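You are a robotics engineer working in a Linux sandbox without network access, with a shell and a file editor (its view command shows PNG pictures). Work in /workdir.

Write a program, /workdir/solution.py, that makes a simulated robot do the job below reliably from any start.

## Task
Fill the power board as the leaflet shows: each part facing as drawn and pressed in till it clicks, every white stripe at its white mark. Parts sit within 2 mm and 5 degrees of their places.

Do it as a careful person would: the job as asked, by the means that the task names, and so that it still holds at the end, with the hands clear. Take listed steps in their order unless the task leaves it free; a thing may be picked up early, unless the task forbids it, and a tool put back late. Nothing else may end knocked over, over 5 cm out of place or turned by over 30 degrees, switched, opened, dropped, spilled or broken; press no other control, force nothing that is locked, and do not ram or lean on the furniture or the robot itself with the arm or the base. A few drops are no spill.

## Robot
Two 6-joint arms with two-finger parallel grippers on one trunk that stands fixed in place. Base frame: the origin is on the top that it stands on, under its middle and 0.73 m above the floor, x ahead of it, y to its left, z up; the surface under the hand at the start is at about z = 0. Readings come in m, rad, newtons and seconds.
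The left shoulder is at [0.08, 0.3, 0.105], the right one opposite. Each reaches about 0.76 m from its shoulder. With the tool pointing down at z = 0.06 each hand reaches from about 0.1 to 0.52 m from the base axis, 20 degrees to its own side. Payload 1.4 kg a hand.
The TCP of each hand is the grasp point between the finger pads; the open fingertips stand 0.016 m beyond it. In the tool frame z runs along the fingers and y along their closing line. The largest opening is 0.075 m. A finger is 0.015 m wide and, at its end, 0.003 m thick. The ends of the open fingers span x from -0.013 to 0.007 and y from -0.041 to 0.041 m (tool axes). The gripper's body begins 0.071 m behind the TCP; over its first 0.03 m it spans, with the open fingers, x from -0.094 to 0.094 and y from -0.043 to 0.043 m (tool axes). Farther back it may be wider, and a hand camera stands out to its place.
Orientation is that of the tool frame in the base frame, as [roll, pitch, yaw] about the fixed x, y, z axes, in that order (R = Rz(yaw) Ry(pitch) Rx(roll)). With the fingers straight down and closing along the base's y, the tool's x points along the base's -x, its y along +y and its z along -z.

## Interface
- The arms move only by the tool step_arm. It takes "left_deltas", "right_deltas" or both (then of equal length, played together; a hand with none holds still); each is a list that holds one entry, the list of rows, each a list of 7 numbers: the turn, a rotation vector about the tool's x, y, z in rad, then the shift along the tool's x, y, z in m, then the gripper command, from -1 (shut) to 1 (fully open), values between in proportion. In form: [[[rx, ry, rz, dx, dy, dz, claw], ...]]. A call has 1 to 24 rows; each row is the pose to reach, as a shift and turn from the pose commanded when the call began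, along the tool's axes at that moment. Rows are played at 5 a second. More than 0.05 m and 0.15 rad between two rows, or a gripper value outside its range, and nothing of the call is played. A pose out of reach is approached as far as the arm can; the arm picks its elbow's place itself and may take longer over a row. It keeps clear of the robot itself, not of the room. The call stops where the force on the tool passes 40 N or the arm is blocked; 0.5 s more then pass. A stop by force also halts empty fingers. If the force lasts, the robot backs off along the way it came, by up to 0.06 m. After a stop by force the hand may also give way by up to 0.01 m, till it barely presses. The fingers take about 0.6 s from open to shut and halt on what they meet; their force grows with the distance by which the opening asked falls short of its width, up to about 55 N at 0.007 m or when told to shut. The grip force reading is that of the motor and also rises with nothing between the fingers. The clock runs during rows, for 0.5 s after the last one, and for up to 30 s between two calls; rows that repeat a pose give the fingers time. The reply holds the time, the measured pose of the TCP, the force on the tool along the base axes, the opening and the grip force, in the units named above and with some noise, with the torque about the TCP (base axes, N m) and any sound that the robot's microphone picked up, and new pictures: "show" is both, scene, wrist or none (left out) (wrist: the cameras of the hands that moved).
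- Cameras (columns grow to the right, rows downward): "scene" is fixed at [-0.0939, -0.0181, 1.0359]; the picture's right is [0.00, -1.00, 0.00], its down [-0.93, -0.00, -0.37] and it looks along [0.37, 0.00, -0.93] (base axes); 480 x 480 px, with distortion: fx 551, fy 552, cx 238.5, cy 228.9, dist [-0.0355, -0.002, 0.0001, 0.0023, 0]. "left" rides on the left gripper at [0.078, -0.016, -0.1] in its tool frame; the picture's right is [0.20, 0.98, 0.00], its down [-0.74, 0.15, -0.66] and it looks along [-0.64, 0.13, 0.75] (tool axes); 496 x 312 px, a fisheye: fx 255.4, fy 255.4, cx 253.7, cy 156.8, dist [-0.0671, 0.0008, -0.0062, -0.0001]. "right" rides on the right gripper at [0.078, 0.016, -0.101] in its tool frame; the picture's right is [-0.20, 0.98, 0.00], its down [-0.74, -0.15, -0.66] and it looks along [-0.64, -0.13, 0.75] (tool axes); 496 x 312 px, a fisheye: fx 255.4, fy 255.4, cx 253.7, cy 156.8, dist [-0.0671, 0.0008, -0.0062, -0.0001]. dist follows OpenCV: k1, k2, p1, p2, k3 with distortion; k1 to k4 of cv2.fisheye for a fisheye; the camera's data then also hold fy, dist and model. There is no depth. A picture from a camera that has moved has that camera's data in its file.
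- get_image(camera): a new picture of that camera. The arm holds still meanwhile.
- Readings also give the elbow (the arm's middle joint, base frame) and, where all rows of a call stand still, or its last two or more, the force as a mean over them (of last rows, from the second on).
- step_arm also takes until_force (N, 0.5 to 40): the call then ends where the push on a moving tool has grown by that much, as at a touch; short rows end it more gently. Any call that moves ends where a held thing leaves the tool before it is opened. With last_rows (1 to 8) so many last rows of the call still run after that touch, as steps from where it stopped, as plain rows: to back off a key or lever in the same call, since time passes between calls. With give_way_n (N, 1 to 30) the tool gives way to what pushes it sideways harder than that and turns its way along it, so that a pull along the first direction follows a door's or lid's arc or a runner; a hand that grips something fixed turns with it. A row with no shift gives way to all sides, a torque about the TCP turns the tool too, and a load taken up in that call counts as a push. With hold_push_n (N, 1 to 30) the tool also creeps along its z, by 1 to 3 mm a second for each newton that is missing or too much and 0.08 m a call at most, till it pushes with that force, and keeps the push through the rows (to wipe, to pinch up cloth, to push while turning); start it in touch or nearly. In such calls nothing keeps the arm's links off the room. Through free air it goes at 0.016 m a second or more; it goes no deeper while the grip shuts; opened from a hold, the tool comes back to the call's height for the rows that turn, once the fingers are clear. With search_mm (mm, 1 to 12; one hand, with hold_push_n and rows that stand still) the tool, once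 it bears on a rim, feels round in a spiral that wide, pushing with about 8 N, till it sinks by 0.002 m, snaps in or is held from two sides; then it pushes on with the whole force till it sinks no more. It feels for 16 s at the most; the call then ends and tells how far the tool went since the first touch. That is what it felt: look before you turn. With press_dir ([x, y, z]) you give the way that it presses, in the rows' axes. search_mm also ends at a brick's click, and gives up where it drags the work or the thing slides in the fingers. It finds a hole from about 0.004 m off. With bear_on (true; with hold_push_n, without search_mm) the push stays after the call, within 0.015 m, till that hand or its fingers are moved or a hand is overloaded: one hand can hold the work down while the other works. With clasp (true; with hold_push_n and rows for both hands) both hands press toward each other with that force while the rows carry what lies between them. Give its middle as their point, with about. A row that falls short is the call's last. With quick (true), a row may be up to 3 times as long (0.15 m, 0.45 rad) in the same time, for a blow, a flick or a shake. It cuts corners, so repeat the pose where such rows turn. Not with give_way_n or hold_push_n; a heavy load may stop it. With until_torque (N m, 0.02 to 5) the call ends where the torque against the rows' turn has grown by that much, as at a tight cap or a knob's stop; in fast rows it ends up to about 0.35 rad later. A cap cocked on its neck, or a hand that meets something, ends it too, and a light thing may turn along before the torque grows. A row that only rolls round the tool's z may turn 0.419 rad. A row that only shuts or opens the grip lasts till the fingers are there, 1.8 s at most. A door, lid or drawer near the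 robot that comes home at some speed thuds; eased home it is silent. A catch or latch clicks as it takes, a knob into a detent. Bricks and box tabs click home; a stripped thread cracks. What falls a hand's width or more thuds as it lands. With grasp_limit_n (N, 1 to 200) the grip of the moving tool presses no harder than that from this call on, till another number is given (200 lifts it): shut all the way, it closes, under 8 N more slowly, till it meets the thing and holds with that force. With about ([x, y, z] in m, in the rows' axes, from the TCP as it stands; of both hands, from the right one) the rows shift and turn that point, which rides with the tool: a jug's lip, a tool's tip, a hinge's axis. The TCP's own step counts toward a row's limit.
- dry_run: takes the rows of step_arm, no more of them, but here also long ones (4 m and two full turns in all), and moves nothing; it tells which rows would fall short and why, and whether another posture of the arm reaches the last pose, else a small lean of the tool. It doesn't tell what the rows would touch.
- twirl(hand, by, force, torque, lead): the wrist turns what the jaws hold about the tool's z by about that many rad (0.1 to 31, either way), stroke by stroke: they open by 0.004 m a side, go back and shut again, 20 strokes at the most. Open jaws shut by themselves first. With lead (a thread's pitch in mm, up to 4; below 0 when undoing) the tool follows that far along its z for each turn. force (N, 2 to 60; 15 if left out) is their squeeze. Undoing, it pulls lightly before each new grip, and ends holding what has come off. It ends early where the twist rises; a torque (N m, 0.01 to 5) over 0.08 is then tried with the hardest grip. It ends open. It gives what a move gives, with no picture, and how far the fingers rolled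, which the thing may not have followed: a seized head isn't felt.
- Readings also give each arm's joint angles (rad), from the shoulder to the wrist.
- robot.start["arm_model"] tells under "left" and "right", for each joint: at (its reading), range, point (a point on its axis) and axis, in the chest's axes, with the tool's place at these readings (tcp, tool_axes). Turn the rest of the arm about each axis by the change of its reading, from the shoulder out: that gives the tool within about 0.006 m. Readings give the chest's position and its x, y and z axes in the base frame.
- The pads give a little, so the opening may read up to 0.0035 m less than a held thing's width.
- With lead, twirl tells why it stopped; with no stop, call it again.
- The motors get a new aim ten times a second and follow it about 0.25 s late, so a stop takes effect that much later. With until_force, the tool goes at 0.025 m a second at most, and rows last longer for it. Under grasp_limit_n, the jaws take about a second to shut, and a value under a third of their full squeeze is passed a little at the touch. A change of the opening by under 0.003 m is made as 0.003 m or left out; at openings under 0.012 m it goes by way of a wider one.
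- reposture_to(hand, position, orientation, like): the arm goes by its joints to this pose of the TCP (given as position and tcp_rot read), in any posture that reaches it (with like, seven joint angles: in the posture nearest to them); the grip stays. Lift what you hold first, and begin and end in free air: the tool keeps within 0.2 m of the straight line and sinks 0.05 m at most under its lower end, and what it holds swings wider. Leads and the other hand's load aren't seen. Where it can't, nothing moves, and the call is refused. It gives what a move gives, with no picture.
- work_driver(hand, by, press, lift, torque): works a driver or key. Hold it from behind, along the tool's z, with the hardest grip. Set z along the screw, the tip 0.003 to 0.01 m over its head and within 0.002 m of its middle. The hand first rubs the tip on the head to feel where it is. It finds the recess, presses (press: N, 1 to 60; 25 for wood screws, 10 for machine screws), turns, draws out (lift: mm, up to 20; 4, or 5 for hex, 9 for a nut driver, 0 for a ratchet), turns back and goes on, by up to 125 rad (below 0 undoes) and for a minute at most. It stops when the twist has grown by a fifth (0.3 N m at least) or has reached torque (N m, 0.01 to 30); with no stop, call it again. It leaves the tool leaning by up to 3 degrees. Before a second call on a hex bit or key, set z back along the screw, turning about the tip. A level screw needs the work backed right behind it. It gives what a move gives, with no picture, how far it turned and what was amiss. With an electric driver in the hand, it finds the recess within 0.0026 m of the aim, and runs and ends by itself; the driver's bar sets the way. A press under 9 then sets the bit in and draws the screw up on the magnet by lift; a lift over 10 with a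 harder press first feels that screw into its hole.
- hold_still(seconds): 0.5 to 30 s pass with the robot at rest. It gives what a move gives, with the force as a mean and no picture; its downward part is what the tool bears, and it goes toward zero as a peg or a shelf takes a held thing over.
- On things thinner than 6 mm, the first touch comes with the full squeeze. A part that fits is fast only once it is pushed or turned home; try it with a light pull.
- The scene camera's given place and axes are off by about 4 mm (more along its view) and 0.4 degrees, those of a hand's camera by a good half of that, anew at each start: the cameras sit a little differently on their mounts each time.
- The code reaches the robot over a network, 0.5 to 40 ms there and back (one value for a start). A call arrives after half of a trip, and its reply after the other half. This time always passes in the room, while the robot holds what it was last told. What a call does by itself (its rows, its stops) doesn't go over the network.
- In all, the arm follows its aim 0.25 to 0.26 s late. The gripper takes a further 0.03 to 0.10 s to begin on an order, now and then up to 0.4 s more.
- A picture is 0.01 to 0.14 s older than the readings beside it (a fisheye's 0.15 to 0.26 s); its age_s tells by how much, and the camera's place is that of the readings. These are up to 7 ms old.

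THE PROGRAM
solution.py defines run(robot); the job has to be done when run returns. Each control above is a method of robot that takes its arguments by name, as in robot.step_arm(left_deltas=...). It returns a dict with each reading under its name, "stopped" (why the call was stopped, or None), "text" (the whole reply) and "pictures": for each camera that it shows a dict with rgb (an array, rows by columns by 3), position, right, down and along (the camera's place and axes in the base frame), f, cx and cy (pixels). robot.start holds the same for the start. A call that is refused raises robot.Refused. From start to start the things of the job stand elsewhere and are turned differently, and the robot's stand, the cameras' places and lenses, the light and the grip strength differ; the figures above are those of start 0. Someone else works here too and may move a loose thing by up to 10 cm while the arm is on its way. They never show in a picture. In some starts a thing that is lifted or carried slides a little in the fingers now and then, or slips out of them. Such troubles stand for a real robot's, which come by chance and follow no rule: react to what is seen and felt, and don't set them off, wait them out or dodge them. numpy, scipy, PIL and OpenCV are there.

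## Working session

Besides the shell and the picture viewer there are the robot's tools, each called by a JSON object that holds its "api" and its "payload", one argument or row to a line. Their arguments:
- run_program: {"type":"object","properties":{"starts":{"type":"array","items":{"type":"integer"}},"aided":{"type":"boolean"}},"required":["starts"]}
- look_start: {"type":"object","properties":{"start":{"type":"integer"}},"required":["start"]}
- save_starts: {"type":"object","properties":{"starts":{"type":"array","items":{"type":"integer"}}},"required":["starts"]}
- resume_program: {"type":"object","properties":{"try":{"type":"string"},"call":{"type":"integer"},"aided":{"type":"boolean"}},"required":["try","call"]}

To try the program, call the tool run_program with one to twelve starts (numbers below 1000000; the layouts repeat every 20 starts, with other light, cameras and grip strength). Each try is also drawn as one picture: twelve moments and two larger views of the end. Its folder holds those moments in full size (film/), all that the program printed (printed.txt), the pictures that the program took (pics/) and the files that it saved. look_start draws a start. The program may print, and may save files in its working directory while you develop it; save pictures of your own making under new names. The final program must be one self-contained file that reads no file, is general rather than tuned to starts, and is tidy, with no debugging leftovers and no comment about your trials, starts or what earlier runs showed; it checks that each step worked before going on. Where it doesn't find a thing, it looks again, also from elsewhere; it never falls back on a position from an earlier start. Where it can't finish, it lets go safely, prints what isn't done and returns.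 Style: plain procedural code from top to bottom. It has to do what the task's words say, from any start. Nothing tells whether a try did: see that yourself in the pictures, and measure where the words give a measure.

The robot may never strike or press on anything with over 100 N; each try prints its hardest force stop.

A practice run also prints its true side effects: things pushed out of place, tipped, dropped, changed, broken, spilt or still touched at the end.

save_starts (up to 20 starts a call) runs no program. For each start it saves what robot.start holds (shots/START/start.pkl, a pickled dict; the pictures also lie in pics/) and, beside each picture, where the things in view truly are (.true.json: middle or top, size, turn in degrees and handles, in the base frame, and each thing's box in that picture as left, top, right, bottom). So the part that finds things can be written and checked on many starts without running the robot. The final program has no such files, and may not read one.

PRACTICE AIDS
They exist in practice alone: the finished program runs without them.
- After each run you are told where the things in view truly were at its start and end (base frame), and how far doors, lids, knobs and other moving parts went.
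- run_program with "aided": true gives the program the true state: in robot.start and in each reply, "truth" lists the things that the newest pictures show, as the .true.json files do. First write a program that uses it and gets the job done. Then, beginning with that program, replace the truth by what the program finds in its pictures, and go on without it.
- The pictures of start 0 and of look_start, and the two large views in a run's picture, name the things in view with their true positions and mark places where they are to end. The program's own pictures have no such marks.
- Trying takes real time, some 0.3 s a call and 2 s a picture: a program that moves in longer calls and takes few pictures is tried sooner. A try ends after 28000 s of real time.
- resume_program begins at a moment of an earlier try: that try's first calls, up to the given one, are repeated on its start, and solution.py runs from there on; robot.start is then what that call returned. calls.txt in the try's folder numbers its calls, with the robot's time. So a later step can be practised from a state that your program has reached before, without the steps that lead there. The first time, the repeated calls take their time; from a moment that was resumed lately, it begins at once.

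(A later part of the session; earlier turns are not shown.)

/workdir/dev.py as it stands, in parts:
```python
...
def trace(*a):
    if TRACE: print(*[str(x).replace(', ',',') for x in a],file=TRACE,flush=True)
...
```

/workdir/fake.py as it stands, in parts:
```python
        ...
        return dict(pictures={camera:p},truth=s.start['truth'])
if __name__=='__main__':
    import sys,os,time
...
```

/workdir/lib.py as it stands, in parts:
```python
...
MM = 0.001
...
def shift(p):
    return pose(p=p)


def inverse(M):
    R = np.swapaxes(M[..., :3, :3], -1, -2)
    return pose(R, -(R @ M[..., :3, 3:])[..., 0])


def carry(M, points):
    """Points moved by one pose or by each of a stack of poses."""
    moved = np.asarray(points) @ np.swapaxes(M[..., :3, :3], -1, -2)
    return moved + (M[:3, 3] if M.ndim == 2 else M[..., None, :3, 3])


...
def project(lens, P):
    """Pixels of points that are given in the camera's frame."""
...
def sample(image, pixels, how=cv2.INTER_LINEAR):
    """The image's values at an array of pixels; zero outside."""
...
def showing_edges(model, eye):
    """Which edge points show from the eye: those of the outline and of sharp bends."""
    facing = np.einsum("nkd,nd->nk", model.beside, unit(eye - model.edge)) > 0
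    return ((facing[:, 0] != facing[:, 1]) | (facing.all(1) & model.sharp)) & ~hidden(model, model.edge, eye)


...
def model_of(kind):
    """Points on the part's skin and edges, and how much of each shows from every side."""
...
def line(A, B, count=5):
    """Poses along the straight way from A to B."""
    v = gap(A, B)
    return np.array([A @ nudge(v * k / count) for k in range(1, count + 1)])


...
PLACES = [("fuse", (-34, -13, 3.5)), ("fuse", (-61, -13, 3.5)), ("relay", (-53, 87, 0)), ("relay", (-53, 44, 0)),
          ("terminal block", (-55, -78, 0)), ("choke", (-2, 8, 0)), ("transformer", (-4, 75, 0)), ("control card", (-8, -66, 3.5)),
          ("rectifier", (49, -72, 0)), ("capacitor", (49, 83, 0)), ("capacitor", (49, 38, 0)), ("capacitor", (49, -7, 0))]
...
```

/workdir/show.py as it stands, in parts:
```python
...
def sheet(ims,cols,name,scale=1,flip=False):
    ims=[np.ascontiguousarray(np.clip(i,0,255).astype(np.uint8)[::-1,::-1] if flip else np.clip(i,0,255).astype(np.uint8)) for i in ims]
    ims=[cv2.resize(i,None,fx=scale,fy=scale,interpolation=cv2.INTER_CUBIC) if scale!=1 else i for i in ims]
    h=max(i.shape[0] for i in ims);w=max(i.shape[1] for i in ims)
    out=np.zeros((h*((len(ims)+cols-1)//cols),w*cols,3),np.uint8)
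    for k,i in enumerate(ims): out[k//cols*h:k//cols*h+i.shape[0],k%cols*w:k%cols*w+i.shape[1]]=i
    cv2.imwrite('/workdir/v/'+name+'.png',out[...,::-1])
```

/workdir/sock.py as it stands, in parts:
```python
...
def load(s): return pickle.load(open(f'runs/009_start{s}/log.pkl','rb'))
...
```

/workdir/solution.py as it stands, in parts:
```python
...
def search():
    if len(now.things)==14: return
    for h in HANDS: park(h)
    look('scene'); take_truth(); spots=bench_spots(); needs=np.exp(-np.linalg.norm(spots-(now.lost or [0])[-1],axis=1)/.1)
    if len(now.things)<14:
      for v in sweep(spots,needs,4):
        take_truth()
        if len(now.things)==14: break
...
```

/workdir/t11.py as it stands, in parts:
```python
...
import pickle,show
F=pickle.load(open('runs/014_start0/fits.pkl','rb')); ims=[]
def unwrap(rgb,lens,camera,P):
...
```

```bash
cd /workdir; sort -n /tmp/mem.txt | tail -1; cat > tr.sh <<'E'
#!/bin/bash
# tr.sh RUN_START 'from-pattern' nth lines [width]
f=/workdir/runs/${1/_/_start}/trace.txt; n=$(grep -n "$2" $f | sed -n "${3}p" | cut -d: -f1)
tail -n +$n $f | head -$4 | sed -E "s/the commanded pose is now the measured one//; s/ +/ /g; s/follow\///; s/hold_look/hl/" | cut -c1-${5:-150}
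E
./tr.sh 017_5 ^PICK 1 62
```

```text
1089
PICK right fuse 100.9
 104.6 grip/pick r p[285.8,-308.2,123.5] e[8,-5,8,9,16,-2] f[2.7,1.4,1.7] w24.1
 108.7 travel r p[380.7,-302.4,78.7] e[-2,13,-13,-11,-7,17] f[-4.4,1.1,-1.0] w24.1
 view#22 right m0 pick/next_step
 fit#0 trans s0.76 t[-0.2,0.2,0.5] d[4.0,-4.1,0.3] true[-4,4,0]y-134t139
 fit#1 fuse s0.99 t[-1.2,0.2,0.2] d[2.2,-3.6,0.7] true[-2,4,-1]y-40t0
 111.1 glide r p[376.8,-296.0,41.2] e[4,13,7,-5,15,7] f[0.4,-0.4,2.4] w24.1
 112.2 settle r p[376.5,-296.4,40.8] e[3,-28,7,-6,11,-14] f[3.0,-0.1,-0.8] w24.1
 113.4 settle r p[376.6,-296.3,42.1] e[2,-22,6,-5,10,-16] f[3.7,-0.3,-0.8] w24.1
 settle [0.1,-0.2,-0.4][-1.1,-0.4,-2.0] -> [-0.1,0.2,0.1][-0.9,-0.0,-1.1]
 view#23 right m0 pick/next_step
 fit#2 fuse s0.94 t[1.5,0.5,-0.2] d[0.0,0.7,0.4] true[-2,3,-1]y-40t0
 115.6 glide r p[381.5,-298.5,24.8] e[-4,20,6,-7,-9,-13] f[0.8,1.0,2.0] w24.1
 116.7 settle r p[381.3,-298.9,24.6] e[-5,21,6,-6,-10,-11] f[-0.3,0.1,1.8] w24.1
 settle [0.2,0.3,-0.0][0.7,-0.8,1.4] -> [0.2,0.3,0.5][0.7,-0.5,1.1]
 118.5 glide r p[381.1,-298.6,20.3] e[-5,17,13,-13,-8,7] f[-0.7,0.1,1.9] w24.1
 119.8 grip/close_on r p[381.1,-298.5,20.2] e[-5,17,13,-13,-8,7] f[0.1,0.6,1.9] w8.6
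 121.4 glide r p[381.7,-299.1,34.3] e[-4,-26,-12,10,-8,7] f[-0.7,-0.1,-3.4] w8.6
 122.9 glide r p[382.0,-298.0,70.2] e[3,-22,-16,16,-7,4] f[0.2,-0.7,-2.6] w8.6
 view#24 right m0 hl/pick
 fit#3 fuse s0.26 t[1.1,0.0,-0.2] d[0.5,-0.4,0.0] true[-2,2,-2]y-40t4
=> Pr
 way right 1 3.2 direct w9 hold5.0
INSERT right fuse 122.9
 126.3 travel r p[312.7,-14.9,111.1] e[0,17,-13,6,-5,-14] f[-3.3,-4.3,-1.7] w8.6
 view#25 right m46 hl/insert
 fit#4 fuse s0.12 t[-0.4,0.0,-0.3] d[-0.3,-0.8,0.8] true[0,1,-2]y91t6
 129.1 glide r p[315.5,-16.0,58.7] e[-5,14,17,-17,10,-13] f[-0.4,0.3,1.1] w8.6
 view#26 right m35 hl/insert
 fit#5 fuse s-0.04 t[-0.1,-0.0,0.1] d[0.1,0.2,-0.1] true[0,1,-1]y91t6
 aim [-0.0,-0.0,0.0,-0.2]
 132.2 peck/insert r p[315.0,-14.8,48.1] e[0,21,-13,11,9,6] f[-2.5,-4.0,-0.6] w8.6
 view#27 right m38 hl/insert
 fit#6 fuse s0.03 t[0.3,-0.0,0.0] d[-0.0,0.1,0.1] true[0,0,-1]y90t6
 landed [-0.3,1.0,6.6,-2.6] tilt [-6,3]
 133.8 push/press r p[314.3,-14.2,45.6] e[-1,43,37,26,-13,3] f[1.3,1.4,10.6] w8.6
 view#28 right m36 hl/press
 fit#7 fuse s0.07 t[0.4,-0.0,0.1] d[0.2,0.2,0.2] true[0,0,-1]y90t6
 landed [-0.3,1.5,4.6,-4.0] tilt [-4,5]
 135.3 push/press r p[313.6,-14.0,44.7] e[-1,70,57,37,-31,7] f[0.3,0.4,14.9] w8.6
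 136.7 push/press r p[313.7,-15.2,44.2] e[2,94,74,51,-47,12] f[0.4,-0.7,19.6] w8.6
 138.0 push/press r p[311.5,-17.3,40.5] e[1,113,85,67,-59,15] f[0.0,0.0,25.0] w8.6
 139.3 push/press r p[310.7,-17.6,38.0] e[1,131,103,82,-72,17] f[1.8,1.6,29.3] w8.6
 140.7 push/press r p[310.5,-18.2,37.4] e[2,154,118,90,-84,18] f[0.5,-0.4,32.8] w8.6
 142.0 push/press r p[310.3,-18.5,37.0] e[3,173,130,103,-94,21] f[-0.4,-0.4,36.6] w8.6
 144.0 push/press r p[315.6,-14.7,46.0] e[3,14,7,10,-5,-2] f[2.0,0.6,2.9] w8.6
 145.3 glide r p[316.9,-13.9,53.4] e[4,-31,-9,8,-3,-3] f[0.8,0.1,-2.3] w8.6
 aim [-0.2,-0.5,0.5,1.1]
 148.3 peck/insert r p[316.3,-19.2,50.1] e[3,24,-7,2,4,11] f[-2.3,-3.6,1.7] w8.6
 view#29 right m32 hl/insert
 fit#8 fuse s0.02 t[0.5,-0.0,-0.1] d[0.0,0.1,0.0] true[0,1,-2]y91t6
 landed [0.7,-2.9,9.1,0.0] tilt [-10,1]
 149.9 glide r p[316.7,-19.6,54.7] e[5,-29,-12,9,5,10] f[1.0,-0.1,-3.1] w8.6
 aim [-0.1,-0.5,0.5,-1.0]
 152.8 peck/insert r p[316.5,-18.2,50.5] e[4,28,-11,6,6,12] f[-2.8,-3.3,1.6] w8.6
 view#30 right m33 hl/insert
 fit#9 fuse s0.06 t[0.5,-0.0,-0.1] d[0.0,0.1,0.0] true[0,1,-2]y91t6
 landed [0.7,-1.8,9.1,-0.6] tilt [-7,0]
 154.4 glide r p[315.8,-18.0,54.4] e[3,-26,-18,14,5,11] f[0.4,-0.3,-2.0] w8.6
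 aim [-0.2,-0.3,0.1,0.6]
 157.4 peck/insert r p[316.5,-17.0,50.4] e[4,22,-3,0,5,10] f[-3.3,-5.1,1.0] w8.6
 view#31 right m31 hl/insert
```

```bash
cd /workdir; cat > pk.py <<'E'
# python pk.py RUN_START nth... : landings of the nth insertions
import sys,re
L=open('/workdir/runs/'+sys.argv[1].replace('_','_start')+'/trace.txt').read().split('\nINSERT')[1:]
for n in sys.argv[2:]:
    t=L[int(n)].split('\n=>')[0].split('\n'); out=[]; truth=''
    for l in t:
        if l.startswith(' landed'): v=eval(l.split()[1]); out.append(f"{v[0]},{v[1]},{v[2]},{v[3]:.0f}")
        elif 'push/press' in l and out and not out[-1].endswith('P'): out[-1]+='P'
        elif l.startswith(' aim'): aim=l
        elif 'true[' in l: truth=l
    print(n,t[0],' '.join(out[:22]),aim,truth.split(None,1)[1])
E
python pk.py 017_5 0 5; python pk.py 017_0 0; python pk.py 017_6 3 5; grep -n "^INSERT" runs/017_start6/trace.txt | awk '{print NR-1,$2,$3}' | tr '\n' ';'; python pk.py 017_6 10 16 17; python pk.py 017_10 2 3
```

```text
0  right fuse 122.9 -0.3,1.0,6.6,-3P -0.3,1.5,4.6,-4P 0.7,-2.9,9.1,0 0.7,-1.8,9.1,-1 0.7,-0.8,9.1,-3 0.7,-0.6,9.0,1 -0.2,1.2,6.6,0P -0.2,1.5,4.9,-4P 0.7,-0.6,9.1,-4 -2.3,0.2,11.0,11 -1.0,-2.1,11.3,4 -0.0,1.2,6.4,-6P -0.0,1.5,4.9,-9P -0.1,1.2,6.6,-1P -0.1,1.6,4.6,-5P -1.3,-1.2,11.1,2 -0.4,2.2,6.1,3 -0.2,2.7,6.0,-7P -0.1,2.3,4.5,-8P -0.1,2.5,2.5,-18P -0.3,2.4,2.6,-20P -0.2,2.5,2.8,-14P  aim [-0.1,-0.3,-0.1,-0.9] fuse s0.16 t[-0.1,0.0,0.0] d[0.0,0.0,0.1]  true[0,-1,-1]y91t7
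5  right fuse 1067.7 -0.1,0.6,6.9,-4P -0.2,1.0,5.1,-3P -0.2,1.1,5.7,1P -0.2,1.4,4.8,1P -3.1,-4.8,8.8,2P -3.0,-4.9,9.0,2P -3.0,-4.0,9.0,1 -2.9,-4.8,8.8,-3P -2.9,-4.7,8.7,-2P -2.9,-3.8,8.7,-3P -2.9,-3.8,8.5,-3P -2.9,-3.6,8.7,-4 -2.9,-2.0,8.5,-3 -3.0,-2.4,8.8,2 -2.9,-3.2,8.6,-4 -2.9,-2.7,8.5,-7P -3.0,-2.7,8.5,-8P -2.9,-1.5,8.8,-3P -3.0,-1.4,8.5,-5P -3.0,-0.4,9.1,12 -2.9,-2.6,8.6,-6 -3.0,-2.9,9.3,10  aim [0.1,-0.8,0.3,0.4] fuse s0.03 t[0.2,-0.0,-0.0] d[0.1,0.0,0.0]  true[-1,0,-1]y90t51
0  right fuse 115.0 -1.2,0.3,10.1,4 0.4,0.4,10.0,2 -0.4,-1.3,10.0,-0 0.4,1.8,10.1,-3 0.1,0.4,10.2,0 -0.6,-2.1,10.0,4 0.1,0.2,10.1,-2 0.8,2.3,10.2,5 -0.5,-1.7,10.3,5 -0.6,-4.1,10.2,9 -0.1,0.5,10.3,-1 0.1,3.2,6.1,-2 0.7,-2.3,10.4,16 0.4,-1.0,10.4,-6 0.9,1.9,10.5,-14 -1.0,-2.9,10.5,-18 0.2,3.0,6.5,-11 0.0,0.8,10.7,-1 1.3,0.3,10.6,-2 0.2,2.9,6.4,-4P 0.1,2.9,6.5,-3P -3.1,-1.8,8.7,9P  aim [-1.0,-1.5,0.3,0.5] fuse s-0.04 t[-0.2,0.0,0.0] d[-0.1,-0.1,0.0]  true[0,0,-1]y90t0
3  left fuse 132.2 -0.2,-0.7,10.2,-1 -0.4,0.4,14.2,8 1.7,0.8,13.9,-2 -0.3,0.2,13.9,4 -0.6,-1.0,10.0,-6 -1.0,0.6,14.0,-1 -0.0,2.8,13.8,3 -0.5,-2.1,9.7,3 -0.5,-1.1,9.6,2 0.6,3.3,13.9,4 -0.0,1.1,13.7,5 -0.6,-1.7,9.3,6 -0.6,-2.4,9.1,5 -0.6,-1.2,9.4,-4 3.3,-1.9,13.6,10 -0.6,-3.0,9.7,-7 -0.6,-2.5,9.3,6 3.2,-1.1,13.3,-1 1.3,2.8,13.3,-4 -0.6,-1.2,9.6,-1 1.2,1.2,13.0,4 -0.6,-2.9,9.2,4  aim [1.2,-2.8,-0.9,7.8] fuse s-0.02 t[-1.3,-0.0,0.1] d[0.1,-0.2,0.5]  true[1,3,-5]y-90t4
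5  right fuse 275.4 -1.4,-0.7,10.9,-3 0.3,-0.4,11.0,3 -0.1,2.4,7.6,5 -0.5,0.3,11.1,-7 2.4,-0.2,11.1,-3 -0.1,0.1,11.2,7 1.1,-3.3,11.2,2 -0.7,-0.8,11.2,1 -0.6,-1.1,11.1,4 -0.4,2.9,7.2,10 0.3,0.5,11.2,-1 0.2,-3.5,11.3,-2 -0.2,2.7,7.6,2 0.3,-2.2,11.2,-12 -0.3,2.4,7.9,4 -0.3,2.5,7.6,9 -0.0,3.6,7.0,-8 -0.3,2.4,7.7,6 1.6,-3.4,11.4,-7 0.5,-2.2,11.4,5 -0.3,2.3,7.8,2 -0.5,2.7,8.0,11  aim [-1.4,-2.9,1.8,7.3] fuse s0.13 t[0.3,0.0,-0.2] d[-0.0,0.1,-0.1]  true[0,-3,-1]y-88t10
0 left fuse;1 left fuse;2 left fuse;3 left fuse;4 left fuse;5 right fuse;6 right fuse;7 right relay;8 left relay;9 left terminal;10 right choke;11 right choke;12 right choke;13 right choke;14 right choke;15 left transformer;16 left transformer;17 left transformer;18 left transformer;19 left transformer;20 left transformer;21 left transformer;22 left transformer;10  right choke 910.0 5.8,1.8,18.3,-2 5.4,2.6,17.3,-7 5.1,3.2,16.0,-4 4.9,1.9,16.0,-7 4.9,1.6,15.6,-4 5.4,1.4,16.0,-3 6.3,0.8,16.0,-7 5.8,0.5,15.0,-4 6.8,1.0,15.3,-5 6.8,1.1,15.1,-1 7.0,0.4,14.6,-6 7.4,0.5,14.5,-6 7.5,0.8,14.5,-4 7.9,0.3,14.5,-3 7.3,0.1,13.6,-6 8.1,0.2,14.3,-2 8.2,-0.5,14.3,-8 8.6,0.3,14.5,-9 9.2,0.3,15.5,-0 9.0,0.7,14.6,-1 9.5,-0.0,15.1,-2 8.9,0.1,15.0,0  aim [0.0,0.0,0.0,0.1] choke s0.60 t[0.3,0.1,0.1] d[0.0,0.0,-0.1]  true[0,5,-3]y92t11
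16  left transformer 1546.9 -2.3,1.8,3.4,1P -2.3,2.0,3.2,1P 1.5,0.5,2.9,2 1.3,1.3,2.8,3 0.3,1.0,2.9,-3 -0.8,1.5,3.2,3 0.0,0.6,3.2,-4 1.3,0.2,3.0,-4 0.3,1.6,3.1,-2 -1.3,1.5,3.1,0 -0.5,0.9,3.4,1 -0.5,0.2,3.3,7P -0.4,0.2,3.3,7P 0.1,2.4,3.2,-4 -0.6,2.2,3.3,-2 -0.4,-1.2,3.2,-2 1.1,0.2,3.4,-2P 1.1,0.4,3.4,-3P 0.0,-1.5,2.8,7P 0.0,-1.3,2.5,6P -0.9,0.1,2.9,-3P -0.9,0.2,2.9,-4P  aim [-0.3,1.7,-2.1,2.7] trans s0.81 t[-0.7,-0.4,-0.3] d[-0.1,0.1,-0.3]  true[1,-2,2]y90t2
17  left transformer 1731.6 0.2,1.1,3.3,3P 0.2,1.1,3.1,4P -1.8,0.6,3.0,-3 -0.2,1.6,3.0,-3 1.3,0.8,3.1,1 -0.5,0.8,3.0,4 -1.1,2.0,3.3,0 -0.6,-0.3,3.5,4P -0.5,0.0,3.2,6P 0.3,-0.2,3.0,0 -0.3,1.6,2.7,-4 -0.4,1.0,3.1,5 -0.2,3.0,3.1,7 -1.0,0.3,3.5,6 -0.4,1.8,3.2,1 -0.3,0.3,3.5,-4 -0.8,3.0,3.5,1 1.0,2.7,3.3,10 1.5,1.4,3.3,12 0.3,-0.3,3.3,4 0.5,2.6,3.1,1 -0.9,-0.4,3.3,2  aim [-0.3,1.8,-1.3,-8.9] trans s0.76 t[0.1,-0.5,-0.0] d[0.1,-0.2,-0.3]  true[0,-1,2]y90t2
2  right relay 234.0 -1.1,-0.9,-0.1,2P -1.2,-1.1,-0.3,1P -1.1,-0.8,-0.5,6P -1.2,-0.8,-0.7,9P -1.9,-1.1,-0.5,5P -1.9,-1.0,-0.9,4P -1.3,0.4,-0.8,2P -1.4,0.5,-0.9,1P -1.8,0.5,-0.4,-5P -1.8,0.5,-0.5,-4P -0.9,-0.4,-0.4,8P -0.9,-0.0,-0.8,15P 0.2,0.2,-0.7,2P 0.2,0.4,-0.9,-2P 0.3,-1.2,-0.6,-1P 0.3,-1.2,-0.8,-3P -0.0,-0.2,0.7,-22P -0.0,-0.3,0.7,-22P -0.9,1.4,0.8,16P -0.9,1.6,0.5,24P -0.2,0.7,0.7,8P -0.3,0.5,0.6,9P  aim [1.0,2.5,-3.9,-8.0] relay s0.28 t[-1.3,-0.6,-0.7] d[-0.1,-1.3,0.5]  true[0,2,2]y-90t178
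3  right relay 525.9 -1.7,-1.0,-0.7,5P -1.7,-0.9,-0.9,5P -3.6,0.3,-0.9,6P -3.7,0.5,-1.2,7P -2.0,-1.6,-1.2,0P -2.0,-1.5,-1.4,-1P -1.1,0.3,-1.3,-2P -1.2,0.3,-1.5,0P -0.1,-0.4,-1.3,7P -3.6,0.9,-3.0,15P -0.2,3.0,-1.6,4P -0.2,3.2,-1.8,5P -0.8,-1.9,-1.7,2P -0.9,-1.8,-1.9,6P 0.7,0.8,-2.0,-5P -2.5,2.3,-3.8,0P -0.3,0.8,-2.1,-2P -0.5,0.5,-2.3,-0P 0.1,0.8,-2.3,-3P 0.1,1.0,-2.5,-3P -0.1,0.2,-2.0,-2P -0.1,0.2,-2.3,-2P  aim [-0.2,-0.6,0.2,-8.3] relay s0.53 t[1.3,-0.3,0.1] d[0.1,0.5,-0.1]  true[0,-1,7]y-92t180
```

```bash
cd /workdir; cat > fv.py <<'E'
# python fv.py RUN_START [full] i j-k ...  : crops of logged fits;  vN = whole view N
from lib import *
import pickle,sys,show,glob
def loads(path,keep=None):
    out=[]
    with open(path,'rb') as f:
        while f.peek(1):
            d=pickle.load(f); out.append(d if keep is None or len(out) in keep else None)
            if keep is not None and len(out)>max(keep): break
    return out
def crop(v,f,size=300,full=False,dots=True):
    m=model_of(f['kind']); C=inverse(v['camera'])
    px=project(v['lens'],carry(C@f['P'],m.corners)); c=(px.min(0)+px.max(0))/2; h=max(np.ptp(px,axis=0).max()/2*1.5,30)
    if full: h=110
    k=size/(2*h); M=np.array([[-k,0,k*(c[0]+h)],[0,-k,k*(c[1]+h)]])
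    im=cv2.warpAffine(v['rgb'],M,(size,size),flags=cv2.INTER_CUBIC); im=(255*(im/255)**.75).astype(np.uint8)
    sh=showing_edges(m,inverse(C@f['P'])[:3,3])
    for q in project(v['lens'],carry(C@f['P'],m.edge[sh]))@M[:,:2].T+M[:,2]:
        if dots: cv2.circle(im,np.round(q).clip(-9,999).astype(int),1,(255,0,255),-1)
    return im
if __name__=='__main__':
    ims=[]; full=False; dots=True; size=240
    for a in sys.argv[1:]:
        if a=='full': full=True; size=400
        elif a=='big': size=400
        elif a=='bare': dots=not dots
        elif '_' in a: d='runs/'+a.replace('_','_start'); F=loads(d+'/fits.pkl')
        elif a[0]=='v': ims.append(loads(d+'/views.pkl',[int(a[1:])])[-1]['rgb'][::-1,::-1]); size=400
        else:
            I=[i for i in (range(int(a.split('-')[0]),int(a.split('-')[1])+1) if '-' in a else [int(a)]) if i<len(F)]; V=loads(d+'/views.pkl',[F[i]['n'] for i in I])
            for i in I:
                im=crop(V[F[i]['n']],F[i],size,full,dots); cv2.putText(im,f"{i} {F[i]['tag'][-14:]} {F[i]['score']:.2f}",(2,12),0,.42,(255,255,0)); ims.append(im)
    show.sheet(ims,3 if size>300 else 5,'a')
E
python fv.py big 017_5 5 7 8 017_0 5 6 17
```

```text
(no output)
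```

View /workdir/v/a.png

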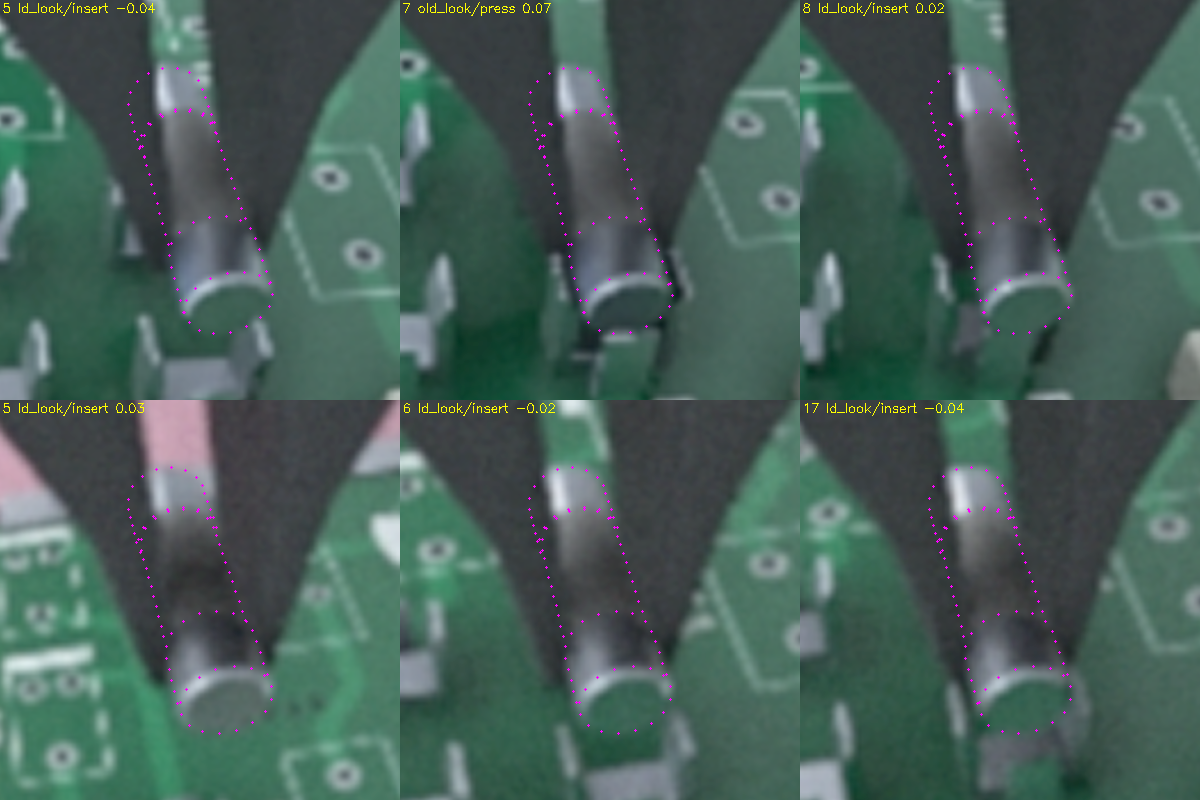

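```bash
cd /workdir; cat > t15.py <<'E'
from fv import *
np.set_printoptions(precision=1,suppress=True,linewidth=200)
for run,idx,place in (('017_start5',[6,8,11,12],0),('017_start0',[6,10,17],0),('017_start10',[5,6,7,8],0),('017_start7',[6,7,8],0),('017_start4',[5,6],0)):
    F=loads(f'runs/{run}/fits.pkl'); V=loads(f'runs/{run}/views.pkl',[F[i]['n'] for i in idx])
    for i in idx:
        f=F[i]; v=V[f['n']]; B=v['board']@shift(np.array(PLACES[place][1])*MM)
        tips=carry(inverse(B)@v['tool'],np.array([[5,5,16],[-11,5,16]])*MM)*1000
        print(run[4:],i,f['kind'],'fuse',(inverse(B)@f['P'])[:3,3]*1000,'in hand',carry(inverse(v['tool'])@f['P'],np.array([0,0,.005]))*1000,'tips',tips.ravel(),'toolz',np.round((inverse(B)@v['tool'])[:3,2]*100))
E
python t15.py; cat sock.py | head -30
```

```text
start5 6 fuse fuse [-0.3  1.1  6.7] in hand [-3.2  0.1 13.2] tips [-4.3 -6.4  6.6 -4.9  9.3  9.6] toolz [ 17.  19. -97.]
start5 8 fuse fuse [ 0.7 -2.8  9.1] in hand [-3.2  0.  13.3] tips [ -3.4 -10.4   9.1  -4.    5.3  12. ] toolz [ 17.  19. -97.]
start5 11 fuse fuse [ 0.7 -0.5  9. ] in hand [-3.3  0.1 13.2] tips [-3.4 -8.2  9.  -4.   7.5 11.9] toolz [ 17.  19. -97.]
start5 12 fuse fuse [-0.3  1.3  6.5] in hand [-3.3  0.1 13.3] tips [-4.3 -6.4  6.6 -4.9  9.3  9.4] toolz [ 17.  18. -97.]
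start0 6 fuse fuse [-0.6  0.2 17.9] in hand [-5.7  0.1 13.3] tips [-5.5 -9.8 18.  -5.5  5.9 21.4] toolz [ -0.  21. -98.]
start0 10 fuse fuse [ 0.3  1.9 10.2] in hand [-5.9  0.3 13.3] tips [-4.4 -8.3 10.3 -4.4  7.4 13.6] toolz [  0.  21. -98.]
start0 17 fuse fuse [-0.1  0.3 10.5] in hand [-5.5  0.2 12.9] tips [-4.8 -9.4 10.3 -4.9  6.3 13.6] toolz [ -0.  20. -98.]
start10 5 fuse fuse [ 0.2 -2.2  9. ] in hand [-3.3  0.1 13.8] tips [ -4.6 -10.   10.1  -4.8   5.6  13.6] toolz [ -1.  22. -98.]
start10 6 fuse fuse [0.2 0.4 9.2] in hand [-4.4  0.3 13.8] tips [-4.4 -8.3 10.  -4.6  7.3 13.4] toolz [ -1.  21. -98.]
start10 7 fuse fuse [ 1.2 -0.3  9. ] in hand [-3.3  0.1 13.8] tips [-3.6 -8.  10.  -3.8  7.6 13.5] toolz [ -0.  22. -98.]
start10 8 fuse fuse [0.  2.3 5.6] in hand [-4.5  0.2 13.7] tips [-4.6 -6.5  6.3 -4.8  9.2  9.7] toolz [ -1.  21. -98.]
start7 6 fuse fuse [ 0.7 -0.3 17.5] in hand [-3.7  0.2 12.6] tips [-4.1 -8.2 17.6 -4.3  7.5 20.6] toolz [  0.  19. -98.]
start7 7 fuse fuse [-0.1 -0.5 10.3] in hand [-3.6  0.2 12.5] tips [-4.8 -8.4 10.3 -5.1  7.3 13.3] toolz [ -1.  19. -98.]
start7 8 fuse fuse [-0.2 -0.  10.3] in hand [-3.6  0.2 12.5] tips [-5.  -7.8 10.3 -5.1  7.9 13.2] toolz [ -0.  19. -98.]
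start4 5 fuse fuse [-0.2  0.3  5.6] in hand [-3.2  0.2 12.2] tips [ 3.7  7.6  4.7  4.2 -8.1  7.4] toolz [-18. -17. -97.]
start4 6 fuse fuse [-0.2  0.5  4.4] in hand [-3.   0.1 12.1] tips [ 3.7  7.7  3.3  4.2 -8.1  6. ] toolz [-18. -17. -97.]
from lib import *
import pickle,show
def load(s): return pickle.load(open(f'runs/009_start{s}/log.pkl','rb'))
def draw(v,segs,box,sc=4):
    C=np.linalg.inv(v['board'])@v['camera']
    px=project(v['lens'],carry(inverse(C),np.array(box)*MM)); c=px.mean(0); h=max(np.ptp(px,axis=0).max()/2+6,20)
    k=400/(2*h); M=np.array([[k,0,-k*(c[0]-h)],[0,k,-k*(c[1]-h)]])
    im=cv2.warpAffine(v['rgb'],M,(400,400),flags=cv2.INTER_CUBIC); im=(255*(im/255)**.8).astype(np.uint8)
    for a,b in segs:
        p=project(v['lens'],carry(inverse(C),np.linspace(a,b,12)*MM))@M[:,:2].T+M[:,2]
        for q in p: cv2.circle(im,np.round(q).astype(int),1,(255,0,0),-1)
    up=project(v['lens'],carry(inverse(C),np.mean(box,0)*MM+[[0,0,0],[0.001,0,.005]])); a=np.degrees(np.arctan2(*(up[1]-up[0])*[1,-1]))
    return cv2.warpAffine(im,cv2.getRotationMatrix2D((200,200),a,1),(400,400))
def edges(lo,hi):
    c=np.stack(grid(*zip(lo,hi)),-1).astype(float); return [(a,b) for i,a in enumerate(c) for b in c[i+1:] if (a!=b).sum()==1]
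if __name__=='__main__':
    ims=[]
    for s,i in ((0,34),(0,35),(5,38),(19,39),(19,42),(8,42)):
        v=load(s)['log'][i]
        ims.append(draw(v,[],np.stack(grid((-70,-25),(-36,10),(0,14)),-1)))
    show.sheet(ims,3,'a')
```

```bash
cd /workdir; cat > t16.py <<'E'
from fv import *
C=[]
for s in (0,4,5,6,7,10):
    with open(f'runs/017_start{s}/views.pkl','rb') as f:
        for n in range(30):
            v=pickle.load(f)
            if v['marks']<25: continue
            e=(inverse(v['board'])@v['camera'])[:3,3]*1000-[-47,-13,8]; C.append((e,v))
for s in (0,5,8,19):
    for v in pickle.load(open(f'runs/009_start{s}/log.pkl','rb'))['log']:
        if v['marks']>=15: C.append(((inverse(v['board'])@v['camera'])[:3,3]*1000-[-47,-13,8],v))
ims=[];k=7
def plane(v,pts): return sample(v['rgb'].astype(np.float32),project(v['lens'],carry(inverse(v['camera'])@v['board'],pts.reshape(-1,3)*MM)),cv2.INTER_CUBIC).reshape(pts.shape)
ys=np.arange(15,-41,-1/k); zs=np.arange(20,-3,-1/k); xs=np.arange(-20,-76,-1/k)
def fin(im,hs,txt):
    im=(255*(im.clip(0,255)/255)**.8).astype(np.uint8)
    for y in hs: cv2.line(im,(int(y*k),0),(int(y*k),14),(255,0,0))
    for z in (0,5,10,15): cv2.line(im,(0,int((20-z)*k)),(14,int((20-z)*k)),(255,255,0))
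    cv2.putText(im,txt,(20,im.shape[0]-4),0,.4,(255,255,0)); return im
for e,v in sorted(C,key=lambda c:-abs(c[0][0])/np.linalg.norm(c[0])**2)[:6]:
    x=(-61-5.5) if e[0]<0 else (-34+5.5); Zz,Yy=np.meshgrid(zs,ys,indexing='ij'); ims.append(fin(plane(v,np.stack([0*Yy+x,Yy,Zz],-1)),15-np.array([-33,-23,-13,-3,7]),str(e.round())))
for e,v in sorted(C,key=lambda c:-abs(c[0][1])/np.linalg.norm(c[0])**2)[:6]:
    y=-13+20.5*np.sign(e[1]); Zz,Xx=np.meshgrid(zs,xs,indexing='ij'); ims.append(fin(plane(v,np.stack([Xx,0*Xx+y,Zz],-1)),-20-np.array([-29,-34,-39,-56,-61,-66]),str(e.round())))
show.sheet(ims,3,'a')
E
python t16.py
```

```text
(no output)
```

View /workdir/v/a.png

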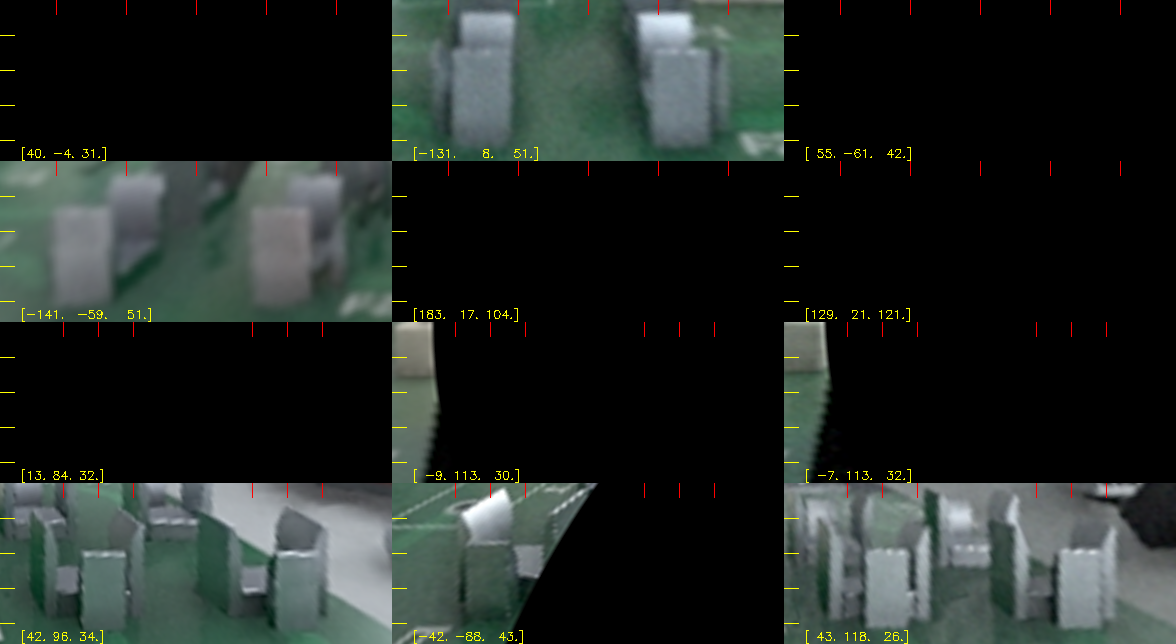

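```bash
cd /workdir
cat > t17.py <<'E'
import re,numpy as np,sys
np.set_printoptions(precision=1,suppress=True,linewidth=200)
for s in (4,6,10):
  for n,t in enumerate(open(f'runs/017_start{s}/trace.txt').read().split('\nINSERT')[1:]):
    t=t.split('\n=>')[0].split('\n')
    if 'fuse' in t[0]: continue
    E=[];Ls=[];A=[];fresh=False;F=[]
    for l in t:
        if l.startswith(' aim'): a=eval(l.split()[1])
        if 'peck/insert' in l and ' e[' in l: e=eval(re.search(r' e(\[.*?\])',l)[1]); fresh=True; f=eval(re.search(r' f(\[.*?\])',l)[1])
        if l.startswith(' landed') and fresh: E.append(e); Ls.append(eval(l.split()[1])); A.append(a); F.append(f); fresh=False
    if len(E)<12: continue
    E,Ls,A=map(np.array,(E,Ls,A)); b=np.zeros(4); R=[]
    for k in range(len(E)): R.append(Ls[k]-A[k]+b); b=b+np.clip(Ls[k]-A[k],[-3,-3,0,-50],[3,3,0,50])*max(.9/(k+1),.35)
    R=np.array(R); print(s,n,t[0][1:12],'z',np.median(Ls[:,2]),'res',R.mean(0)[[0,1,3]],'sd',R.std(0)[[0,1,3]],'e',E.mean(0).round(),E.std(0),'aim sd',A.std(0)[:2])
E
python t17.py
```

```text
4 8 left relay  z 8.7 res [ -6.4 -11.7 -22. ] sd [0.9 1.1 2.3] e [-35.  35.   0. -30.  21. -20.] [1.6 4.3 4.1 6.8 1.9 1.8] aim sd [0.4 0.6]
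4 9 left relay  z 6.35 res [ -2.6  -5.6 -19.9] sd [0.6 0.5 2.4] e [-29.  31.  -8. -19.  46.  -2.] [1.7 2.  2.6 2.8 3.  2.7] aim sd [0.5 0.5]
4 11 left relay  z 3.6 res [ -3.6  -3.8 -27.4] sd [1.4 0.4 3.3] e [-19.  28. -30.  -6.  39.   7.] [1.5 3.8 3.2 3.4 2.5 2.6] aim sd [0.3 0.2]
4 14 left relay  z 4.8 res [ -7.6  -5.5 -17.1] sd [1.1 1.1 7.2] e [-26.  27.  -7. -36.  29. -19.] [2.4 3.4 3.6 8.4 3.5 3.7] aim sd [0.2 0.2]
4 15 left relay  z 5.75 res [-3.  -7.1 -8.4] sd [1.2 1.  5.2] e [-27.  29.  -7. -32.  27. -22.] [2.7 2.8 2.8 6.4 2.4 3.9] aim sd [0.8 0.1]
6 10 right choke z 15.0 res [ 21.2   6.9 -25.6] sd [ 8.8  1.4 11.3] e [  8.  47.   2.  63. -26. -11.] [ 5.5  4.4  4.9 21.8 16.   1.8] aim sd [0. 0.]
6 11 right choke z 15.350000000000001 res [ 23.3   6.9 -25.1] sd [8.3 2.8 8.5] e [ 24.  38.  -3.  71. -20.  13.] [ 5.2  3.8  4.6 21.5 10.2  2.4] aim sd [0. 0.]
6 12 right choke z 17.65 res [ 25.5   7.1 -22.6] sd [8.6 3.8 6.6] e [ 11.  38. -13.  81. -44.  -5.] [ 4.8  3.9  6.6 23.9 11.8  2.2] aim sd [0. 0.]
6 13 right choke z 18.45 res [ 22.2  10.8 -13.3] sd [8.6 5.6 4.7] e [  9.  36. -11.  80. -39.  -5.] [ 2.8  5.   8.2 25.3  7.8  1.9] aim sd [0. 0.]
6 16 left transf z 3.1500000000000004 res [0.1 1.2 2.1] sd [0.9 0.6 2. ] e [  4.  26. -12.   0.   3.  10.] [1.6 4.1 5.3 4.4 1.2 1.5] aim sd [0.2 0.8]
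6 17 left transf z 3.25 res [-0.1  0.5  1.1] sd [0.5 0.6 1.9] e [  5.  24. -10.  -2.   4.  11.] [2.1 2.4 3.1 4.2 1.5 2.4] aim sd [0.3 0.6]
6 18 left transf z 3.55 res [0.2 0.  1.6] sd [0.6 0.8 2.4] e [  5.  21. -11.  -0.   5.   9.] [1.7 2.7 2.9 3.3 1.4 2. ] aim sd [0.3 1. ]
6 19 left transf z 3.1 res [0.8 0.8 2.1] sd [0.6 0.5 1.7] e [ 4. 18. -9. -1.  6.  9.] [1.6 2.  4.1 3.9 1.3 1.6] aim sd [0.3 1.1]
6 20 left transf z 6.05 res [-0.4  0.4  2.2] sd [0.5 0.6 1.8] e [ 4. 21. -1. -4.  9.  9.] [1.5 3.1 3.2 3.1 1.9 1.4] aim sd [0.2 0.6]
10 2 right relay z 1.1 res [-3.9 -1.2  5.5] sd [1.2 1.2 5.5] e [-11.  27. -13.  -2.  -7.  -9.] [1.8 4.7 6.9 6.5 2.6 2.3] aim sd [0.4 1.3]
10 3 right relay z -2.0 res [-4.2 -0.7  9.3] sd [0.8 1.2 2.2] e [-10.  23. -13.   1.  -6.  -8.] [1.4 5.1 9.  6.2 2.1 1.7] aim sd [0.1 0.4]
10 4 left relay  z 3.7 res [  0.6   2.  -25.6] sd [1.2 0.5 3.2] e [  6.  24. -12.   6.   7.   7.] [1.8 3.2 2.9 2.3 2.2 2.3] aim sd [0.4 0.1]
10 5 right relay z -1.95 res [-3.8 -0.5  5.8] sd [1.1 0.6 2.1] e [-11.  20. -16.   5.  -5. -10.] [2.  3.2 5.3 3.6 1.9 1.6] aim sd [0.1 0.5]
10 6 right relay z -2.4 res [-4.9 -0.1  6.8] sd [0.8 0.6 2.3] e [-11.  19. -19.   7.  -3. -10.] [1.6 3.6 5.3 4.1 1.9 1.6] aim sd [0.2 0.7]
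10 7 right relay z -1.8 res [-4.5 -0.4  2.6] sd [1.3 0.8 1.9] e [-12.  25. -12.   2.  -4. -12.] [2.3 3.8 7.1 5.8 1.9 2.5] aim sd [0.1 0.5]
10 8 right relay z -2.5 res [-4.   0.3  3.1] sd [0.9 1.  2.2] e [-10.  19. -17.   8.  -3. -11.] [1.2 5.6 8.4 5.8 1.7 1.8] aim sd [0.3 0.7]
10 10 left relay  z 4.8 res [ -0.1   4.8 -10.9] sd [1.5 1.4 3.7] e [ 3. 28. -7.  2.  5.  5.] [2.1 3.1 3.9 4.8 4.1 2.7] aim sd [0.5 0.1]
10 11 left relay  z 5.1 res [ -1.1   2.2 -16.7] sd [1.1 0.4 2.8] e [ 4. 29. -4. -1.  5.  6.] [1.6 2.6 4.2 4.3 3.1 1.9] aim sd [0.3 0.1]
```

```bash
cd /workdir; cat > nth.py <<'E'
# python nth.py RUN_START n k -> fit number of k-th fit in nth insert
import sys,re
L=open('/workdir/runs/'+sys.argv[1].replace('_','_start')+'/trace.txt').read().split('\nINSERT')[1:]
print(sys.argv[1],*[re.findall(r'fit#(\d+)',L[int(a.split(':')[0])].split('\n=>')[0])[int(a.split(':')[1])] for a in sys.argv[2:]])
E
python fv.py full $(python nth.py 017_6 16:5 22:2 10:5) $(python nth.py 017_4 8:5) $(python nth.py 017_10 2:5 10:5)
```

```text
(no output)
```

View /workdir/v/a.png

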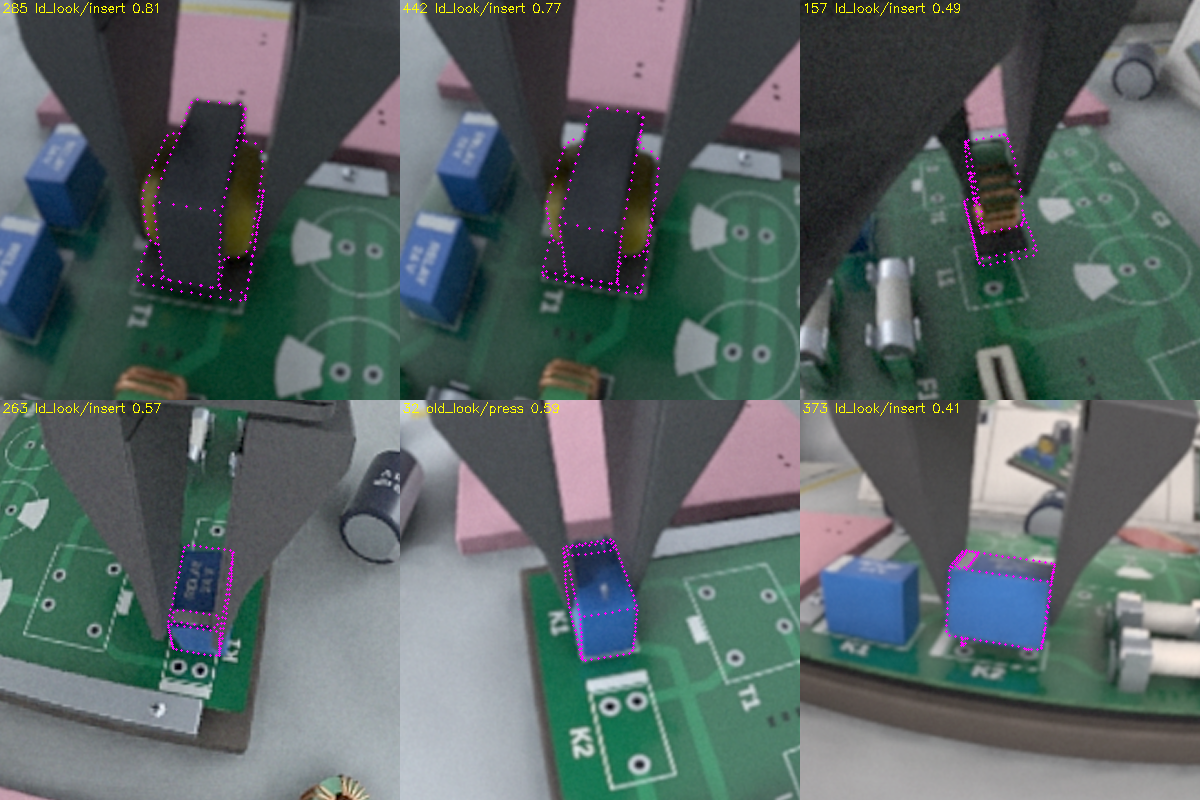

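```bash
cd /workdir; ./tr.sh 017_6 "^HAND_OVER left choke" 1 400 | grep -v "view#\|settle" | head -26; ./tr.sh 017_4 "^INSERT left relay" 1 9;  grep -h "stopped\|blocked\|force\|reach\|efus" runs/017_start*/trace.txt | cut -c1-220 | head
```

```text
HAND_OVER left choke 882.2
 884.0 grip/hand_over ['stops so far: 4'] r p[297.6,-418.6,170.0] e[-11,20,-21,10,4,-18] f[-1.7,0.6,-1.6] w25.7
 888.9 travel ['stops so far: 4'] l p[379.9,105.6,134.7] e[-3,19,-18,37,22,14] f[-0.3,0.1,0.3] w31.0
 892.2 travel ['stops so far: 4'] r p[387.0,75.2,184.6] e[5,22,-27,3,-11,-7] f[-5.6,-5.1,-3.5] w25.7
 fit#148 choke s0.62 t[-0.3,-3.1,-0.9] d[0.6,-0.3,0.1] [0.0,-0.22,-0.6,-0.6] true[-1,-1,1]y121t17
 fit#149 choke s0.85 t[-0.1,0.2,-0.5] d[0.3,-0.1,-2.0] [0.0,-0.29,-0.6,-0.6] true[-1,0,3]y121t17
 894.6 glide ['stops so far: 4'] r p[388.3,85.7,166.0] e[8,34,-40,27,-10,13] f[-3.4,-3.6,-2.9] w25.7
 fit#150 choke s0.79 t[0.0,0.6,-1.3] d[0.3,-0.9,-1.2] [0.0,-0.36,-0.6,-0.6] true[-1,1,1]y121t17
 899.0 glide ['stops so far: 4'] r p[388.4,88.9,157.7] e[15,-13,26,-44,-7,10] f[4.3,1.7,5.2] w25.7
 906.0 grip/close_on ['stops so far: 4'] r p[387.3,95.3,149.2] e[14,33,4,-27,-32,5] f[-1.7,-6.2,2.1] w12.1
 907.3 grip/let_go ['stops so far: 4'] l p[379.6,110.4,127.0] e[1,4,-32,30,24,16] f[-1.0,-0.1,-0.9] w42.2
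 910.0 glide ['stops so far: 4'] l p[336.8,80.5,138.4] e[-3,18,-21,26,-12,18] f[0.9,5.0,0.6] w41.8
 fit#151 choke s0.47 t[1.3,0.4,0.2] d[-1.0,1.9,-6.4] [0.0,-0.34,-0.6,-0.6] true[-2,9,-5]y121t20
=> Hl
 way right 1 1.3 direct w12 hold5.0
INSERT right choke 910.0
 912.7 travel ['stops so far: 4'] r p[358.5,104.5,118.2] e[14,27,-20,47,-6,15] f[-3.0,-6.5,0.5] w12.1
 fit#152 choke s-0.02 t[-0.0,0.0,-0.2] d[-0.9,0.7,-2.2] [0.0,-0.33,-0.6,-0.6] true[0,8,-4]y91t8
 915.4 glide ['stops so far: 4'] r p[353.4,103.4,79.3] e[14,-7,12,2,-20,9] f[6.1,3.9,2.5] w12.1
 fit#153 choke s0.60 t[-0.3,-0.6,0.6] d[-0.0,0.7,1.0] true[1,7,-5]y91t9
 aim [0.0,0.0,0.0,0.1]
 918.5 peck/insert ['stops so far: 4'] r p[352.2,103.2,72.3] e[0,52,1,15,-5,-10] f[-3.2,-3.8,3.6] w12.1
 fit#154 choke s0.55 t[-0.7,-0.8,0.9] d[-0.1,0.9,-0.2] true[0,7,-5]y91t9
 landed [5.8,1.8,18.3,-2.1] tilt [24,-17]
 919.8 glide ['stops so far: 4'] r p[353.3,102.0,76.9] e[1,20,-4,7,-6,-9] f[-0.9,-1.4,1.3] w12.1
 aim [0.0,0.0,0.0,0.1]
INSERT left relay 1669.9
 1673.9 travel ['stops so far: 93,the hardest at 40 N'] r p[299.9,-422.4,171.1] e[-1,-16,19,-17,-10,12] f[3.0,-0.8,3.6] w17.5
 1678.2 travel ['stops so far: 93,the hardest at 40 N'] l p[239.7,237.2,107.7] e[-17,-7,5,-22,47,-13] f[3.1,-1.0,0.7] w14.9
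 view#279 left m44 hl/insert
 fit#257 relay s0.62 t[-1.5,-0.5,0.6] d[-1.6,-2.4,-3.4] [0.0,-0.6,-0.54,-0.57] true[-1,-5,-6]y-91t15
=> Il?
 way left 1 2.2 direct w15 hold5.0
INSERT left relay 1678.2
 1680.2 travel ['stops so far: 93,the hardest at 40 N'] l p[241.3,239.4,112.1] e[-22,13,-20,-3,51,7] f[-3.5,1.3,-1.3] w14.9
    215.1 push/press stopped in row 1 (right hand): the arm was blocked (hand on something outside); the commanded pose is now the measured one ['stops so far: 1','stopped in row 1 (right hand): the arm was blocked (hand
    228.9 push/press stopped in row 4 (right hand): the arm was blocked (hand on something outside); the commanded pose is now the measured one ['stops so far: 2','stopped in row 4 (right hand): the arm was blocked (hand
    251.3 push/press stopped in row 4 (right hand): the arm was blocked (hand on something outside); the commanded pose is now the measured one ['stops so far: 3','stopped in row 4 (right hand): the arm was blocked (hand
    1061.2 push/press stopped in row 1 (right hand): the arm was blocked (hand on something outside); the commanded pose is now the measured one ['stops so far: 4','stopped in row 1 (right hand): the arm was blocked (han
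    1104.9 push/press stopped in row 3 (right hand): the arm was blocked (hand on something outside); the commanded pose is now the measured one ['stops so far: 5','stopped in row 3 (right hand): the arm was blocked (han
    1119.1 push/press stopped in row 4 (right hand): the arm was blocked (hand on something outside); the commanded pose is now the measured one ['stops so far: 6','stopped in row 4 (right hand): the arm was blocked (han
    1134.1 push/press stopped in row 3 (right hand): the arm was blocked (hand on something outside); the commanded pose is now the measured one ['stops so far: 7','stopped in row 3 (right hand): the arm was blocked (han
    1148.2 push/press stopped in row 4 (right hand): the arm was blocked (hand on something outside); the commanded pose is now the measured one ['stops so far: 8','stopped in row 4 (right hand): the arm was blocked (han
    1162.5 push/press stopped in row 4 (right hand): the arm was blocked (hand on something outside); the commanded pose is now the measured one ['stops so far: 9','stopped in row 4 (right hand): the arm was blocked (han
    1177.6 push/press stopped in row 3 (right hand): the arm was blocked (hand on something outside); the commanded pose is now the measured one ['stops so far: 10','stopped in row 3 (right hand): the arm was blocked (ha
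```

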